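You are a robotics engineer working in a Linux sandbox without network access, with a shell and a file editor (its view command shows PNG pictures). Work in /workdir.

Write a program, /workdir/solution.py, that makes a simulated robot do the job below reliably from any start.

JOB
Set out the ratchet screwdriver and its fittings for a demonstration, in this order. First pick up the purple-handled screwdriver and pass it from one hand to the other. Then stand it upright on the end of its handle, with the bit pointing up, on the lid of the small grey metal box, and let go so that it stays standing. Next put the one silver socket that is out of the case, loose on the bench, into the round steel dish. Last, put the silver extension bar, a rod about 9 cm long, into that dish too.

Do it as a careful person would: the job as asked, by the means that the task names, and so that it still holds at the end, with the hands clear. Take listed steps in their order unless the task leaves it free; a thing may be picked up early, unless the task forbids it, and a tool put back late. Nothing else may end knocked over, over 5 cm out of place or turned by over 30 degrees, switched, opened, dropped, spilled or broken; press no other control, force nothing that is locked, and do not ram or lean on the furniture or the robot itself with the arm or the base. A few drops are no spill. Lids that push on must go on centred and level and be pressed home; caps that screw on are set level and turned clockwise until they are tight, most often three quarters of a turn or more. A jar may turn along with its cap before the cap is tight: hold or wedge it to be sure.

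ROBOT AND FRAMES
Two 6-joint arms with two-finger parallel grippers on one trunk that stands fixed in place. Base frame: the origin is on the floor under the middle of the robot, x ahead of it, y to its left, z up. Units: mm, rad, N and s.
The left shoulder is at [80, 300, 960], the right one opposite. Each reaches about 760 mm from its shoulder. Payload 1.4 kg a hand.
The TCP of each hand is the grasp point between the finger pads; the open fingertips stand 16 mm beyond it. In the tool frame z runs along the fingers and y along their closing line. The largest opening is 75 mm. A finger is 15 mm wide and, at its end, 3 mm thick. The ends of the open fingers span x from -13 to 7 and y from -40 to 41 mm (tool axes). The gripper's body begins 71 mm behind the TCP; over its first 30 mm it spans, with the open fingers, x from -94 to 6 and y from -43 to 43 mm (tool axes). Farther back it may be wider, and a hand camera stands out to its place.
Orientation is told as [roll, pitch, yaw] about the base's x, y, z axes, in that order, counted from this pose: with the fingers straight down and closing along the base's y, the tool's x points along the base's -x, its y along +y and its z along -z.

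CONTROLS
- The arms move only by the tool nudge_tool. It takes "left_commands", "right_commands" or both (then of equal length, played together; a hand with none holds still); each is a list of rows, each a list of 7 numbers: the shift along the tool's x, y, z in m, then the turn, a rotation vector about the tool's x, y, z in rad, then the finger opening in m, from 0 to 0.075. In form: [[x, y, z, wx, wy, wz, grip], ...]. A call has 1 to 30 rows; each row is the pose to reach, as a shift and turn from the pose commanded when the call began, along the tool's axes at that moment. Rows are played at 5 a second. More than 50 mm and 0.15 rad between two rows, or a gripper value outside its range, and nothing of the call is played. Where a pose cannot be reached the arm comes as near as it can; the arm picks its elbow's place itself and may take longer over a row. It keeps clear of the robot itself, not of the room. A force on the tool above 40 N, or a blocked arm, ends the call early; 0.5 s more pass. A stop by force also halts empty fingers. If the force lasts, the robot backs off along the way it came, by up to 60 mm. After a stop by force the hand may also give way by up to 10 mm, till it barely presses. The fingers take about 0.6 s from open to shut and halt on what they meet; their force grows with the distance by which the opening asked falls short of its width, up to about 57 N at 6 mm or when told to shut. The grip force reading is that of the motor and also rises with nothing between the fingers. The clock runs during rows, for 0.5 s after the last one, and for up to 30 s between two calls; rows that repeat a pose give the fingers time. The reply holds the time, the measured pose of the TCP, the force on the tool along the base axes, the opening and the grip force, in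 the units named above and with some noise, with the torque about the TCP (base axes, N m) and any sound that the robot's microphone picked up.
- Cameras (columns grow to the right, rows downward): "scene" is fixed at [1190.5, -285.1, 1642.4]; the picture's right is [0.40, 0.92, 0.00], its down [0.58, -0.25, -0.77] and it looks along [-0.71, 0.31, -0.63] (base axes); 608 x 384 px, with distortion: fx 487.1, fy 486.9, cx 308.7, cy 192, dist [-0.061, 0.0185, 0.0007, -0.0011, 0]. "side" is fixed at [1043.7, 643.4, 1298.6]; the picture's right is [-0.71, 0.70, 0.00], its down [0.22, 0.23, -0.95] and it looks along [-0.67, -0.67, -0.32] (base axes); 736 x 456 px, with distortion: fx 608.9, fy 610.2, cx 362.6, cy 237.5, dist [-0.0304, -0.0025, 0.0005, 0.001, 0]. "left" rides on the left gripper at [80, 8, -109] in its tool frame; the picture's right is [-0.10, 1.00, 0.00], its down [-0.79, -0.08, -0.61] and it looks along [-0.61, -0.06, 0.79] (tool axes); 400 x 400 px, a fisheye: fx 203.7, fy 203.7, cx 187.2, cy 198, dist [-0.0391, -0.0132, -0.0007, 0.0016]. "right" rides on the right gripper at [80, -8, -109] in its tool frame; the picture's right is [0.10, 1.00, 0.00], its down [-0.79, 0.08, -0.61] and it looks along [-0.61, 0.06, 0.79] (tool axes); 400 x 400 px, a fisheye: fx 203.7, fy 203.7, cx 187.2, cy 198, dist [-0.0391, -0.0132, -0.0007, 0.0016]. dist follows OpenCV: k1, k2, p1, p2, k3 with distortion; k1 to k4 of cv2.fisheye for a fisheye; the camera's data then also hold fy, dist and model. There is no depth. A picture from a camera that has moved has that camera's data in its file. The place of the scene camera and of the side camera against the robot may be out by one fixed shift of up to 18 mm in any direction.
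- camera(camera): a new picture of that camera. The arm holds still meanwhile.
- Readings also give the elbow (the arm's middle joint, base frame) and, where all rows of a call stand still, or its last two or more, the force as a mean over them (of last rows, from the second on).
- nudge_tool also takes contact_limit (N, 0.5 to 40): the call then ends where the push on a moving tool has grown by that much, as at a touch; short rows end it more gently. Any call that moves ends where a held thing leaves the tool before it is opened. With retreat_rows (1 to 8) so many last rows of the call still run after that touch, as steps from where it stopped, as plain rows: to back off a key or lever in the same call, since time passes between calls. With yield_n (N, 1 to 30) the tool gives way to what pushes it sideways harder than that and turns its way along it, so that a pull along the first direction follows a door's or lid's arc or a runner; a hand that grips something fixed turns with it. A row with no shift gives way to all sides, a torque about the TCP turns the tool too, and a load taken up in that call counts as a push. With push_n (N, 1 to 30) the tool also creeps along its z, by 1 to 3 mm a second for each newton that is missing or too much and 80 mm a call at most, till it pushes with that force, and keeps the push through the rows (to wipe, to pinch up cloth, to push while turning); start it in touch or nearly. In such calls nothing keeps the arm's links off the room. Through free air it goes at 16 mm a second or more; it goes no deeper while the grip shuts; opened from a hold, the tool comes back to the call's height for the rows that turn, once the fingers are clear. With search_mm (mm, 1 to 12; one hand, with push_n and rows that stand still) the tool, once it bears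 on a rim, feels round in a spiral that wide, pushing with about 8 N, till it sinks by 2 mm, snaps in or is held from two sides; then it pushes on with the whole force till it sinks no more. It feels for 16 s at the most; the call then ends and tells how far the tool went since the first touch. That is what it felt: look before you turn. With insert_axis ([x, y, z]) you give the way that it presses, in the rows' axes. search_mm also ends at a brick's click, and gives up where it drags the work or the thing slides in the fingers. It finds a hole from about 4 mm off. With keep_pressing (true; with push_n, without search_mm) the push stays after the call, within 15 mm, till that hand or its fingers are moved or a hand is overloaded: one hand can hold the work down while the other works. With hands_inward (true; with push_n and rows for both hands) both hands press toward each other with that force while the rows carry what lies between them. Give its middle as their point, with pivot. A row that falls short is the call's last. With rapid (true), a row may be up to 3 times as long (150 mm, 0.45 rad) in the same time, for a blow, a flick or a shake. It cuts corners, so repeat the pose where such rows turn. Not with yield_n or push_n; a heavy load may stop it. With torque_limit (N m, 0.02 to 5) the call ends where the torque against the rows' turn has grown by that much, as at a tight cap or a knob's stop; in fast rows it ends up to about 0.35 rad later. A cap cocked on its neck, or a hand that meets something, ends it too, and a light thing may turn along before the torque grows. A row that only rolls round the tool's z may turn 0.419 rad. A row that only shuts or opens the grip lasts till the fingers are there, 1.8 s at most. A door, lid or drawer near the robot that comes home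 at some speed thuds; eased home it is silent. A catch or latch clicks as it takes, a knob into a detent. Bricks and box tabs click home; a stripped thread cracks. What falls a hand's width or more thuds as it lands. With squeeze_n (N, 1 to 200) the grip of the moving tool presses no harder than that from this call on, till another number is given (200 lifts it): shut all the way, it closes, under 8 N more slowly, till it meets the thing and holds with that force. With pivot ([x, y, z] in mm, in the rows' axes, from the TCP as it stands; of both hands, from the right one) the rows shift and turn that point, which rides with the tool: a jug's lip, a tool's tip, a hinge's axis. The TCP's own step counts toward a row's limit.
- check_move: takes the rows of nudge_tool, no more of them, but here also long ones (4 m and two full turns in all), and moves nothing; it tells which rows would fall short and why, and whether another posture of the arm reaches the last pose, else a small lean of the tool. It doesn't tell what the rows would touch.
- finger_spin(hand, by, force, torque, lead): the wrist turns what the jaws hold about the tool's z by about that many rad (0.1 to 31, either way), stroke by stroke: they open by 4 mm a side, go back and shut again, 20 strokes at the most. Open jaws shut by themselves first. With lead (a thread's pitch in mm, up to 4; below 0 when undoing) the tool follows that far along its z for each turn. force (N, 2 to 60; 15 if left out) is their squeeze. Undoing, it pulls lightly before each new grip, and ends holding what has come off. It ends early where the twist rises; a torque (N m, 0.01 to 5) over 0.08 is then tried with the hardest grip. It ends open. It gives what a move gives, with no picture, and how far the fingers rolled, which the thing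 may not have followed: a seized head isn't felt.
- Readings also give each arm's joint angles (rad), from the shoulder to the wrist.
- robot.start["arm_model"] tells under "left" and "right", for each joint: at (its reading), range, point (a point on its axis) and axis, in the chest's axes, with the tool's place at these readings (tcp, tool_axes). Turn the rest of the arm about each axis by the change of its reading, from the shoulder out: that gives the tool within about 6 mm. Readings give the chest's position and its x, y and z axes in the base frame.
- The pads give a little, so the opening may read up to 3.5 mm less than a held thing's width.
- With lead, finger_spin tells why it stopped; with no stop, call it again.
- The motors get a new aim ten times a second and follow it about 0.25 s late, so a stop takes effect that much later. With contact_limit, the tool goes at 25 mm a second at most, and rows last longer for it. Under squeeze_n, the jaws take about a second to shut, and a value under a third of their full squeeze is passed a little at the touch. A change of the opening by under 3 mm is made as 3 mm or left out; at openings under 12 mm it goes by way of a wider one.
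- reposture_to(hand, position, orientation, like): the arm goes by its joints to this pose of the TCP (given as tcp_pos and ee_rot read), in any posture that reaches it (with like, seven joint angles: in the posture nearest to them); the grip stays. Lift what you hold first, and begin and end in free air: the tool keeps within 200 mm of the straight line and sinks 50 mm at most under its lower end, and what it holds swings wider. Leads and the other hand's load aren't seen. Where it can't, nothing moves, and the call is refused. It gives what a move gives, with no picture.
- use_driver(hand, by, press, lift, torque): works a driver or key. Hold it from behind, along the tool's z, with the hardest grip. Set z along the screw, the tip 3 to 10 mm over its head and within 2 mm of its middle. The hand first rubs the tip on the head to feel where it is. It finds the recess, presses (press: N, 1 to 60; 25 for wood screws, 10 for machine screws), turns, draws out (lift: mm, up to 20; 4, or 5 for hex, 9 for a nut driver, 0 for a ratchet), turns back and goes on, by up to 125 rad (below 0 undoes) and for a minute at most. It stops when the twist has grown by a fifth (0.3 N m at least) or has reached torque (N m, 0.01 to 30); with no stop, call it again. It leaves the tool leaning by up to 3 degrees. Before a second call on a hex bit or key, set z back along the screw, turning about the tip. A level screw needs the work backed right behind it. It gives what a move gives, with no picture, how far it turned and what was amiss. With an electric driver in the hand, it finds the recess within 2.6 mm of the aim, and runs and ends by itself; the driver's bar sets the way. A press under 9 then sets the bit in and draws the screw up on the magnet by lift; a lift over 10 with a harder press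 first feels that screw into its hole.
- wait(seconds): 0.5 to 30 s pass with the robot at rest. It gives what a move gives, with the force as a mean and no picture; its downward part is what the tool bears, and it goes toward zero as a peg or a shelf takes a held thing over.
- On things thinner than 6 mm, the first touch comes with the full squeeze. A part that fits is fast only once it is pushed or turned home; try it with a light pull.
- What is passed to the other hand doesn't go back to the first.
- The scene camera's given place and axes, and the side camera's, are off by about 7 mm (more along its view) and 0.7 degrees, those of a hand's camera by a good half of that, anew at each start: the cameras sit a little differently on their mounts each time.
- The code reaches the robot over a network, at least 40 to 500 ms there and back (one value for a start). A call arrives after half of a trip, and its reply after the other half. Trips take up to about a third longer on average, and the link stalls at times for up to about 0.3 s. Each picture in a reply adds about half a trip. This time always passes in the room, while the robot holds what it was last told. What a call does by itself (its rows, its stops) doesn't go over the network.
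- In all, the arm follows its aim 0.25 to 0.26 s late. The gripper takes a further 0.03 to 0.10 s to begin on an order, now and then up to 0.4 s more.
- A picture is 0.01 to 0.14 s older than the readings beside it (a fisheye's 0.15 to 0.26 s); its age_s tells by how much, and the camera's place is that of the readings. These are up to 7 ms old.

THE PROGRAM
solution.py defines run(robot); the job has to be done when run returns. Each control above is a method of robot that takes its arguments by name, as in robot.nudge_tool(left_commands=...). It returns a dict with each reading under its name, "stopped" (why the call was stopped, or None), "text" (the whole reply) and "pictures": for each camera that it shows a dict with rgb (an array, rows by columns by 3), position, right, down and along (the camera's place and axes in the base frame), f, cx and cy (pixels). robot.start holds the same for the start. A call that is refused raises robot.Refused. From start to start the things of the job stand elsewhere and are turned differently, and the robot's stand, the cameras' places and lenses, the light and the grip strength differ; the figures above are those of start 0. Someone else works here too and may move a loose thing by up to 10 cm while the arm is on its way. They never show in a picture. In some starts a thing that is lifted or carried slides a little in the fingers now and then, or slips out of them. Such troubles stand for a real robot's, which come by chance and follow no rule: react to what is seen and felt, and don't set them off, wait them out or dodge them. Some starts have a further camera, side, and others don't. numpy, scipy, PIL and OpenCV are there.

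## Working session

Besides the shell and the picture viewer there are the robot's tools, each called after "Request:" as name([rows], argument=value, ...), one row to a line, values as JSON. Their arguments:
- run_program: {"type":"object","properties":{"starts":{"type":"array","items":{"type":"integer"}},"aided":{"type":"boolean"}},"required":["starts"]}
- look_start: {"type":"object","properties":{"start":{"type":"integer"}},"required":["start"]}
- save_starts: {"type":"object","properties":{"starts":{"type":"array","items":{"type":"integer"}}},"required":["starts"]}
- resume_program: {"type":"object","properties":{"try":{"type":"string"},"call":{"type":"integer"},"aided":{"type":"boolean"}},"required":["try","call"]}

Start 0 reads:
time: 0.0
left_tcp_pos: [306.7, 300.0, 885.5]
left_ee_rot: [-0.009, -0.005, -0.002]
left_wrist_force: [-1.2, 0.5, 0.9]
left_moment: [-0.01, -0.01, 0.0]
left_grip_width: 74.9
left_grip_force: 0.0
left_joint angles: [-0.005, 0.138, 0.0, 2.063, 0.937, 1.562, -0.005]
left_elbow: [116.0, 300.0, 1221.8]
right_tcp_pos: [281.8, -446.3, 885.4]
right_ee_rot: [-0.012, 0.004, -0.003]
right_wrist_force: [-0.5, 0.4, -0.1]
right_moment: [-0.02, 0.01, -0.03]
right_grip_width: 74.9
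right_grip_force: 0.1
right_joint angles: [-0.497, 0.187, 0.0, 2.007, 0.948, 1.583, -0.492]
right_elbow: [121.0, -333.0, 1219.1]
chest position: [-0.1, 0.1, 960.1]
chest axes: [[1.0, 0.0, 0.0], [0.0, 1.0, 0.0], [0.0, 0.0, 1.0]]
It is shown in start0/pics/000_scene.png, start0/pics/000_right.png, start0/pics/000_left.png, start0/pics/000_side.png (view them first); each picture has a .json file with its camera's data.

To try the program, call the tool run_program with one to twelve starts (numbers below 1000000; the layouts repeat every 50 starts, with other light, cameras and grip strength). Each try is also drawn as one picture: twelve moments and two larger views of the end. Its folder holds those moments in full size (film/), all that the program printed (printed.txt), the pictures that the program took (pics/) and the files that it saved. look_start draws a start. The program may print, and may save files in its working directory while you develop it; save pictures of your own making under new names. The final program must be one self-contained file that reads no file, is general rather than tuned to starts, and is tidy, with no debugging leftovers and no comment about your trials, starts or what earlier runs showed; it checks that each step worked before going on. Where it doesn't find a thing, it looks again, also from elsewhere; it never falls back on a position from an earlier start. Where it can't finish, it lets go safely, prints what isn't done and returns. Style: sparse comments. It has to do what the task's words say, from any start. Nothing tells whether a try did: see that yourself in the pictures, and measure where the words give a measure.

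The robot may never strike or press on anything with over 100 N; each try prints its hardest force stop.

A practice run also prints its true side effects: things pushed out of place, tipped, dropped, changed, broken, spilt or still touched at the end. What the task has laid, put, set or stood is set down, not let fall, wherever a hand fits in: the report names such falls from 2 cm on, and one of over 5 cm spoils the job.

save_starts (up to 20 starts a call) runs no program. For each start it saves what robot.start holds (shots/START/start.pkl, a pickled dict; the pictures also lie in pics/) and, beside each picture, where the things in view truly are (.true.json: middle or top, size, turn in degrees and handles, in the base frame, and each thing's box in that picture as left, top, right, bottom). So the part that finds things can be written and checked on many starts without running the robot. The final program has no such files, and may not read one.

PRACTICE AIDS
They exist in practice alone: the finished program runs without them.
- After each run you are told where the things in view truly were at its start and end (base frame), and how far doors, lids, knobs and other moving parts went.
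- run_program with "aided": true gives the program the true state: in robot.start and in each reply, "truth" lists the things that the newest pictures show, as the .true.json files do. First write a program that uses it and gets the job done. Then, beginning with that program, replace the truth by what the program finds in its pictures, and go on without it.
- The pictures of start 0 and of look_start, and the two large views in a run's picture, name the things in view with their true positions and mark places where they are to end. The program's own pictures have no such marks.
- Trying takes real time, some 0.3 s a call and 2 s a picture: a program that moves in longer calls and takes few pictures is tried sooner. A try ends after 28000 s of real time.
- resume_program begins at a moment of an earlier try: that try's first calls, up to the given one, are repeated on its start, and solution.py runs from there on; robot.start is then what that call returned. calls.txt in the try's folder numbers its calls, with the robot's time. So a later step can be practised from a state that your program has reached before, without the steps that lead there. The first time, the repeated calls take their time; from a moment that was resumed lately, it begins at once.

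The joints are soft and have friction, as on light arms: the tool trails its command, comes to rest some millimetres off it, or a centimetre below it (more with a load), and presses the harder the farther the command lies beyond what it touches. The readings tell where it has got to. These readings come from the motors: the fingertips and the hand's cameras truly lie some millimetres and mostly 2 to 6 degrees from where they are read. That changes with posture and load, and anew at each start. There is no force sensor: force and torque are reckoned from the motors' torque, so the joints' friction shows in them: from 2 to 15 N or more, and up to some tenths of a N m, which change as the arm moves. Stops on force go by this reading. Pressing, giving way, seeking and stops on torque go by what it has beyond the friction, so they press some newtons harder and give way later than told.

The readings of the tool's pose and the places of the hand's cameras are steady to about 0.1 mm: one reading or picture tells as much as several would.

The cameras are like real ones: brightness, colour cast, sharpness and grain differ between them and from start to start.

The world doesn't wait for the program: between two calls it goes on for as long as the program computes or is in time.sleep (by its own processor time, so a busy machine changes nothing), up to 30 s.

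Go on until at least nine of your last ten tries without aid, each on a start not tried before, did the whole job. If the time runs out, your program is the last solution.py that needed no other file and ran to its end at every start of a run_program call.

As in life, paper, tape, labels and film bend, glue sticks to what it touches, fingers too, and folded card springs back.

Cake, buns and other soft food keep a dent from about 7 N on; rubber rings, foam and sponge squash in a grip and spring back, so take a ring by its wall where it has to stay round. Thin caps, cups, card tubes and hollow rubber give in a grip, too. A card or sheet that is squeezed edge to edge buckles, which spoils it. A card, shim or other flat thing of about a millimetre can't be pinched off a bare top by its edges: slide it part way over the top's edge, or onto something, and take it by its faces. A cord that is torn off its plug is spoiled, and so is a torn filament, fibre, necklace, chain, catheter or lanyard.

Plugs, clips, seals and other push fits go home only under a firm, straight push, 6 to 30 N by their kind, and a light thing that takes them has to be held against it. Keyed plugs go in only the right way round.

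```bash
cd /workdir; ls -laR . | head -50; cat start0/pics/*.json; nproc; free -g; python3 -c "import cv2, numpy, scipy; print(cv2.__version__, numpy.__version__, scipy.__version__)"; pip list 2>/dev/null
```

```text
.:
total 16
drwxr-xr-x  4 agent agent 4096 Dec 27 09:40 .
drwxr-xr-x 22 root  root  4096 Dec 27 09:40 ..
drwxr-xr-x  2 agent agent 4096 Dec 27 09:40 pics
drwxr-xr-x  3 agent agent 4096 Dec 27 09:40 start0

./pics:
total 8
drwxr-xr-x 2 agent agent 4096 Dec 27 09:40 .
drwxr-xr-x 4 agent agent 4096 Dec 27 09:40 ..

./start0:
total 12
drwxr-xr-x 3 agent agent 4096 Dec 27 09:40 .
drwxr-xr-x 4 agent agent 4096 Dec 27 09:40 ..
drwxr-xr-x 2 agent agent 4096 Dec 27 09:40 pics

./start0/pics:
total 1184
drwxr-xr-x 2 agent agent   4096 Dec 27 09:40 .
drwxr-xr-x 3 agent agent   4096 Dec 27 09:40 ..
-rw-r--r-- 1 agent agent    275 Jan  1  1970 000_left.json
-rw-r--r-- 1 agent agent 190569 Jan  1  1970 000_left.png
-rw-r--r-- 1 agent agent    275 Jan  1  1970 000_right.json
-rw-r--r-- 1 agent agent 179660 Jan  1  1970 000_right.png
-rw-r--r-- 1 agent agent    274 Jan  1  1970 000_scene.json
-rw-r--r-- 1 agent agent 302094 Jan  1  1970 000_scene.png
-rw-r--r-- 1 agent agent    274 Jan  1  1970 000_side.json
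-rw-r--r-- 1 agent agent 508449 Jan  1  1970 000_side.png
{"position": [226.5, 309.9, 993.1], "right": [0.0979, 0.9952, -0.0071], "down": [0.7839, -0.0727, 0.6166], "along": [0.6131, -0.0659, -0.7872], "f": 203.7, "cx": 187.2, "cy": 198.0, "fy": 203.7, "dist": [-0.0391, -0.0132, -0.0007, 0.0016], "model": "fisheye", "age_s": 0.194}{"position": [201.3, -451.2, 995.1], "right": [-0.0936, 0.9956, -0.0097], "down": [0.7897, 0.0801, 0.6083], "along": [0.6063, 0.0492, -0.7937], "f": 203.7, "cx": 187.2, "cy": 198.0, "fy": 203.7, "dist": [-0.0391, -0.0132, -0.0007, 0.0016], "model": "fisheye", "age_s": 0.205}{"position": [1190.5, -285.1, 1642.4], "right": [0.3974, 0.9176, 0.0], "down": [0.582, -0.2521, -0.7732], "along": [-0.7095, 0.3073, -0.6342], "f": 487.1, "cx": 308.7, "cy": 192.0, "fy": 486.9, "dist": [-0.061, 0.0185, 0.0007, -0.0011, 0], "model": "radial", "age_s": 0.069}{"position": [1043.7, 643.4, 1298.6], "right": [-0.7108, 0.7034, 0.0], "down": [0.2235, 0.2258, -0.9482], "along": [-0.667, -0.6739, -0.3177], "f": 608.9, "cx": 362.6, "cy": 237.5, "fy": 610.2, "dist": [-0.0304, -0.0025, 0.0005, 0.001, 0], "model": "radial", "age_s": 0.078}2
               total        used        free      shared  buff/cache   available
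Mem:               3           0           3           0           0           3
Swap:              0           0           0
4.12.0 2.3.5 1.16.1
```

View /workdir/start0/pics/000_scene.png

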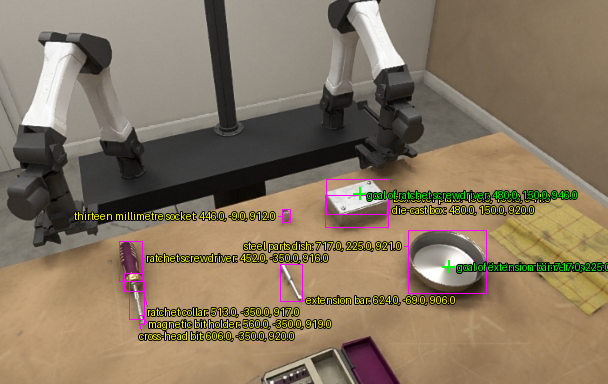

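View /workdir/start0/pics/000_side.png

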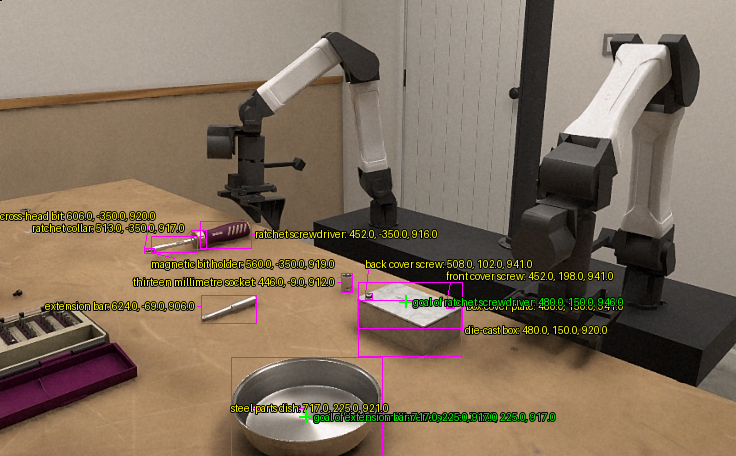

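View /workdir/start0/pics/000_left.png

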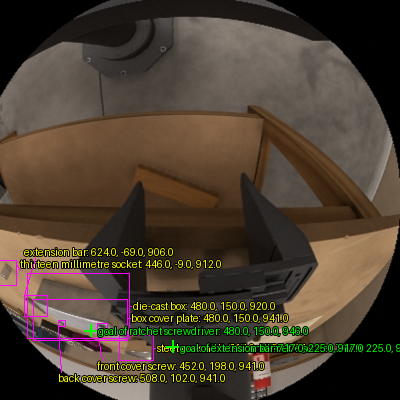

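View /workdir/start0/pics/000_right.png

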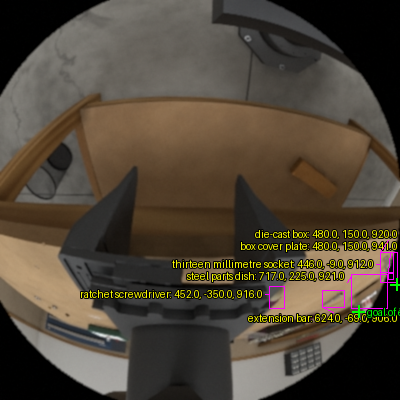

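Request:
save_starts(starts=[0,1,2,3,4,5,6,7,8,9,10,11,12,13,14,15,16,17,18,19])

```text
shots/0: start.pkl, pics/000_scene.true.json, pics/000_right.true.json, pics/000_left.true.json, pics/000_side.true.json
shots/1: start.pkl, pics/000_scene.true.json, pics/000_right.true.json, pics/000_left.true.json, pics/000_side.true.json
shots/2: start.pkl, pics/000_scene.true.json, pics/000_right.true.json, pics/000_left.true.json, pics/000_side.true.json
shots/3: start.pkl, pics/000_scene.true.json, pics/000_right.true.json, pics/000_left.true.json, pics/000_side.true.json
shots/4: start.pkl, pics/000_scene.true.json, pics/000_right.true.json, pics/000_left.true.json, pics/000_side.true.json
shots/5: start.pkl, pics/000_scene.true.json, pics/000_right.true.json, pics/000_left.true.json, pics/000_side.true.json
shots/6: start.pkl, pics/000_scene.true.json, pics/000_right.true.json, pics/000_left.true.json, pics/000_side.true.json
shots/7: start.pkl, pics/000_scene.true.json, pics/000_right.true.json, pics/000_left.true.json, pics/000_side.true.json
shots/8: start.pkl, pics/000_scene.true.json, pics/000_right.true.json, pics/000_left.true.json, pics/000_side.true.json
shots/9: start.pkl, pics/000_scene.true.json, pics/000_right.true.json, pics/000_left.true.json, pics/000_side.true.json
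shots/10: start.pkl, pics/000_scene.true.json, pics/000_right.true.json, pics/000_left.true.json, pics/000_side.true.json
shots/11: start.pkl, pics/000_scene.true.json, pics/000_right.true.json, pics/000_left.true.json, pics/000_side.true.json
shots/12: start.pkl, pics/000_scene.true.json, pics/000_right.true.json, pics/000_left.true.json, pics/000_side.true.json
shots/13: start.pkl, pics/000_scene.true.json, pics/000_right.true.json, pics/000_left.true.json, pics/000_side.true.json
shots/14: start.pkl, pics/000_scene.true.json, pics/000_right.true.json, pics/000_left.true.json, pics/000_side.true.json
shots/15: start.pkl, pics/000_scene.true.json, pics/000_right.true.json, pics/000_left.true.json, pics/000_side.true.json
shots/16: start.pkl, pics/000_scene.true.json, pics/000_right.true.json, pics/000_left.true.json, pics/000_side.true.json
shots/17: start.pkl, pics/000_scene.true.json, pics/000_right.true.json, pics/000_left.true.json, pics/000_side.true.json
shots/18: start.pkl, pics/000_scene.true.json, pics/000_right.true.json, pics/000_left.true.json, pics/000_side.true.json
shots/19: start.pkl, pics/000_scene.true.json, pics/000_right.true.json, pics/000_left.true.json, pics/000_side.true.json
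```

```bash
cd /workdir; ls -R shots/0; python3 -c "
import pickle, json
d=pickle.load(open('shots/0/start.pkl','rb'))
for k,v in d.items():
    if k=='pictures':
        for c,p in v.items(): print(c,{a:(b.shape if hasattr(b,'shape') and a=='rgb' else b) for a,b in p.items()})
    else: print(k,repr(v))
"; cat shots/0/pics/000_scene.true.json
```

```text
shots/0:
pics
start.pkl

shots/0/pics:
000_left.json
000_left.png
000_left.true.json
000_right.json
000_right.png
000_right.true.json
000_scene.json
000_scene.png
000_scene.true.json
000_side.json
000_side.png
000_side.true.json
stopped None
text 'time: 0.0\nleft_tcp_pos: [306.7, 300.0, 885.5]\nleft_ee_rot: [-0.009, -0.005, -0.002]\nleft_wrist_force: [-1.2, 0.5, 0.9]\nleft_moment: [-0.01, -0.01, 0.0]\nleft_grip_width: 74.9\nleft_grip_force: 0.0\nleft_joint angles: [-0.005, 0.138, 0.0, 2.063, 0.937, 1.562, -0.005]\nleft_elbow: [116.0, 300.0, 1221.8]\nright_tcp_pos: [281.8, -446.3, 885.4]\nright_ee_rot: [-0.012, 0.004, -0.003]\nright_wrist_force: [-0.5, 0.4, -0.1]\nright_moment: [-0.02, 0.01, -0.03]\nright_grip_width: 74.9\nright_grip_force: 0.1\nright_joint angles: [-0.497, 0.187, 0.0, 2.007, 0.948, 1.583, -0.492]\nright_elbow: [121.0, -333.0, 1219.1]\nchest position: [-0.1, 0.1, 960.1]\nchest axes: [[1.0, 0.0, 0.0], [0.0, 1.0, 0.0], [0.0, 0.0, 1.0]]'
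time 0.0
left_tcp_pos [306.7, 300.0, 885.5]
left_ee_rot [-0.009, -0.005, -0.002]
left_wrist_force [-1.2, 0.5, 0.9]
left_moment [-0.01, -0.01, 0.0]
left_grip_width 74.9
left_grip_force 0.0
left_joint angles [-0.005, 0.138, 0.0, 2.063, 0.937, 1.562, -0.005]
left_elbow [116.0, 300.0, 1221.8]
right_tcp_pos [281.8, -446.3, 885.4]
right_ee_rot [-0.012, 0.004, -0.003]
right_wrist_force [-0.5, 0.4, -0.1]
right_moment [-0.02, 0.01, -0.03]
right_grip_width 74.9
right_grip_force 0.1
right_joint angles [-0.497, 0.187, 0.0, 2.007, 0.948, 1.583, -0.492]
right_elbow [121.0, -333.0, 1219.1]
chest position [-0.1, 0.1, 960.1]
chest axes [[1.0, 0.0, 0.0], [0.0, 1.0, 0.0], [0.0, 0.0, 1.0]]
scene {'position': array([1190.5, -285.1, 1642.4]), 'right': array([0.3974, 0.9176, 0.    ]), 'down': array([ 0.582 , -0.2521, -0.7732]), 'along': array([-0.7095,  0.3073, -0.6342]), 'f': 487.1, 'cx': 308.7, 'cy': 192.0, 'fy': 486.9, 'dist': array([-0.061 ,  0.0185,  0.0007, -0.0011,  0.    ]), 'model': 'radial', 'age_s': 0.069, 'rgb': (384, 608, 3)}
right {'position': array([ 201.3, -451.2,  995.1]), 'right': array([-0.0936,  0.9956, -0.0097]), 'down': array([0.7897, 0.0801, 0.6083]), 'along': array([ 0.6063,  0.0492, -0.7937]), 'f': 203.7, 'cx': 187.2, 'cy': 198.0, 'fy': 203.7, 'dist': array([-0.0391, -0.0132, -0.0007,  0.0016]), 'model': 'fisheye', 'age_s': 0.205, 'rgb': (400, 400, 3)}
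left {'position': array([226.5, 309.9, 993.1]), 'right': array([ 0.0979,  0.9952, -0.0071]), 'down': array([ 0.7839, -0.0727,  0.6166]), 'along': array([ 0.6131, -0.0659, -0.7872]), 'f': 203.7, 'cx': 187.2, 'cy': 198.0, 'fy': 203.7, 'dist': array([-0.0391, -0.0132, -0.0007,  0.0016]), 'model': 'fisheye', 'age_s': 0.194, 'rgb': (400, 400, 3)}
side {'position': array([1043.7,  643.4, 1298.6]), 'right': array([-0.7108,  0.7034,  0.    ]), 'down': array([ 0.2235,  0.2258, -0.9482]), 'along': array([-0.667 , -0.6739, -0.3177]), 'f': 608.9, 'cx': 362.6, 'cy': 237.5, 'fy': 610.2, 'dist': array([-0.0304, -0.0025,  0.0005,  0.001 ,  0.    ]), 'model': 'radial', 'age_s': 0.078, 'rgb': (456, 736, 3)}
arm_model {'left': {'at': [-0.00506, 0.13736, 0.0, 2.06228, 0.93742, 1.56172, -0.00611], 'range': [[-2.58309, 3.01942], [-1.53589, 2.05949], [0.0, 0.0], [0.03491, 3.05433], [-1.53589, 1.53589], [0.03491, 3.10669], [-2.05949, 2.05949]], 'point': [[60.0, 300.0, -40.9], [80.0, 300.1, 0.0], [80.0, 300.1, 0.0], [116.1, 300.3, 261.5], [349.6, 301.5, 165.9], [389.4, 301.7, 92.1], [350.0, 301.2, 56.6]], 'axis': [[0.0, 0.0, -1.0], [-0.0051, 1.0, 0.0], [0.0, 0.0, 0.0], [-0.0051, 1.0, 0.0], [-0.0051, 1.0, 0.0], [1.0, 0.0051, 0.0045], [-0.0046, 0.0091, 0.9999]], 'slides': [False, False, False, False, False, False, False], 'tcp': [306.6, 300.0, -74.6], 'tool_axes': [[-1.0, 0.0009, -0.0046], [0.001, 1.0, -0.0091], [0.0046, -0.0091, -0.9999]]}, 'right': {'at': [-0.49672, 0.18623, 0.0, 2.00626, 0.94736, 1.58301, -0.49236], 'range': [[-2.58309, 3.01942], [-1.53589, 2.05949], [0.0, 0.0], [0.03491, 3.05433], [-1.53589, 1.53589], [0.03491, 3.10669], [-2.05949, 2.05949]], 'point': [[60.0, -300.0, -40.9], [77.6, -309.5, 0.0], [77.6, -309.5, 0.0], [120.6, -332.8, 259.4], [326.4, -444.3, 165.5], [361.2, -463.2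, 91.6], [326.3, -444.8, 56.2]], 'axis': [[0.0, 0.0, 1.0], [0.4765, 0.8792, 0.0], [0.0, 0.0, 0.0], [0.4765, 0.8792, 0.0], [0.4765, 0.8792, 0.0], [-0.8792, 0.4765, -0.0017], [-0.0044, -0.0116, -0.9999]], 'slides': [False, False, False, False, False, False, False], 'tcp': [281.8, -446.2, -74.6], 'tool_axes': [[-1.0, 0.0043, 0.0043], [0.0043, 0.9999, -0.0116], [-0.0044, -0.0116, -0.9999]]}}
{"time_s": 0.0, "things": [{"name": "ratchet screwdriver", "centre": [452.0, -350.0, 916.0], "size": [35.0, 34.0, 107.0], "yaw": -90.0, "tilt": 88, "foot_top_z": [897.0, 934.0], "box": [119, 241, 142, 281]}, {"name": "box cover plate", "centre": [480.0, 150.0, 941.0], "size": [120.0, 80.0, 3.0], "yaw": -90.0, "tilt": 0, "foot_top_z": [940.0, 943.0], "box": [326, 179, 389, 214]}, {"name": "thirteen millimetre socket", "centre": [446.0, -9.0, 912.0], "size": [18.0, 18.0, 25.0], "yaw": -175.0, "tilt": 0, "foot_top_z": [900.0, 925.0], "box": [282, 209, 290, 222]}, {"name": "steel parts dish", "centre": [717.0, 225.0, 921.0], "size": [150.0, 146.0, 42.0], "yaw": -60.0, "tilt": 0, "foot_top_z": [900.0, 942.0], "box": [408, 230, 486, 293]}, {"name": "extension bar", "centre": [624.0, -69.0, 906.0], "size": [12.0, 12.0, 89.0], "yaw": -90.0, "tilt": 92, "foot_top_z": [897.0, 914.0], "box": [280, 264, 302, 301]}, {"name": "front cover screw", "centre": [452.0, 198.0, 941.0], "size": [10.0, 10.0, 14.0], "yaw": -90.0, "tilt": 0, "foot_top_z": [934.0, 948.0]}, {"name": "die-cast box", "centre": [480.0, 150.0, 920.0], "size": [120.0, 80.0, 40.0], "yaw": -90.0, "tilt": 0, "foot_top_z": [900.0, 940.0], "box": [325, 195, 388, 227]}, {"name": "ratchet collar", "centre": [513.0, -350.0, 917.0], "handles": [[513.0, -350.0, 917.0]], "moves": "turns", "axis": [1.0, 0.0, 0.03], "pivot": [520.0, -350.0, 918.0],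 "now": -0.0, "shut_open": [-24.0, 24.0], "box": [124, 273, 143, 291]}, {"name": "back cover screw", "centre": [508.0, 102.0, 941.0], "size": [10.0, 10.0, 14.0], "yaw": -90.0, "tilt": 0, "foot_top_z": [934.0, 948.0]}, {"name": "magnetic bit holder", "centre": [560.0, -350.0, 919.0], "handles": [[550.0, -350.0, 918.0]], "moves": "turns", "axis": [1.0, 0.0, 0.03], "pivot": [520.0, -350.0, 918.0], "now": -0.0, "shut_open": [0.0, 360.0], "box": [129, 281, 144, 319]}, {"name": "cross-head bit", "centre": [606.0, -350.0, 920.0], "size": [7.0, 6.0, 25.0], "yaw": -90.0, "tilt": 88, "foot_top_z": [916.0, 923.0], "box": [139, 315, 144, 324]}]}
```

Request:
save_starts(starts=[20,21,22,23,24,25,26,27,28,29])

```text
shots/20: start.pkl, pics/000_scene.true.json, pics/000_right.true.json, pics/000_left.true.json, pics/000_side.true.json
shots/21: start.pkl, pics/000_scene.true.json, pics/000_right.true.json, pics/000_left.true.json, pics/000_side.true.json
shots/22: start.pkl, pics/000_scene.true.json, pics/000_right.true.json, pics/000_left.true.json, pics/000_side.true.json
shots/23: start.pkl, pics/000_scene.true.json, pics/000_right.true.json, pics/000_left.true.json, pics/000_side.true.json
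shots/24: start.pkl, pics/000_scene.true.json, pics/000_right.true.json, pics/000_left.true.json, pics/000_side.true.json
shots/25: start.pkl, pics/000_scene.true.json, pics/000_right.true.json, pics/000_left.true.json, pics/000_side.true.json
shots/26: start.pkl, pics/000_scene.true.json, pics/000_right.true.json, pics/000_left.true.json, pics/000_side.true.json
shots/27: start.pkl, pics/000_scene.true.json, pics/000_right.true.json, pics/000_left.true.json, pics/000_side.true.json
shots/28: start.pkl, pics/000_scene.true.json, pics/000_right.true.json, pics/000_left.true.json, pics/000_side.true.json
shots/29: start.pkl, pics/000_scene.true.json, pics/000_right.true.json, pics/000_left.true.json, pics/000_side.true.json
```

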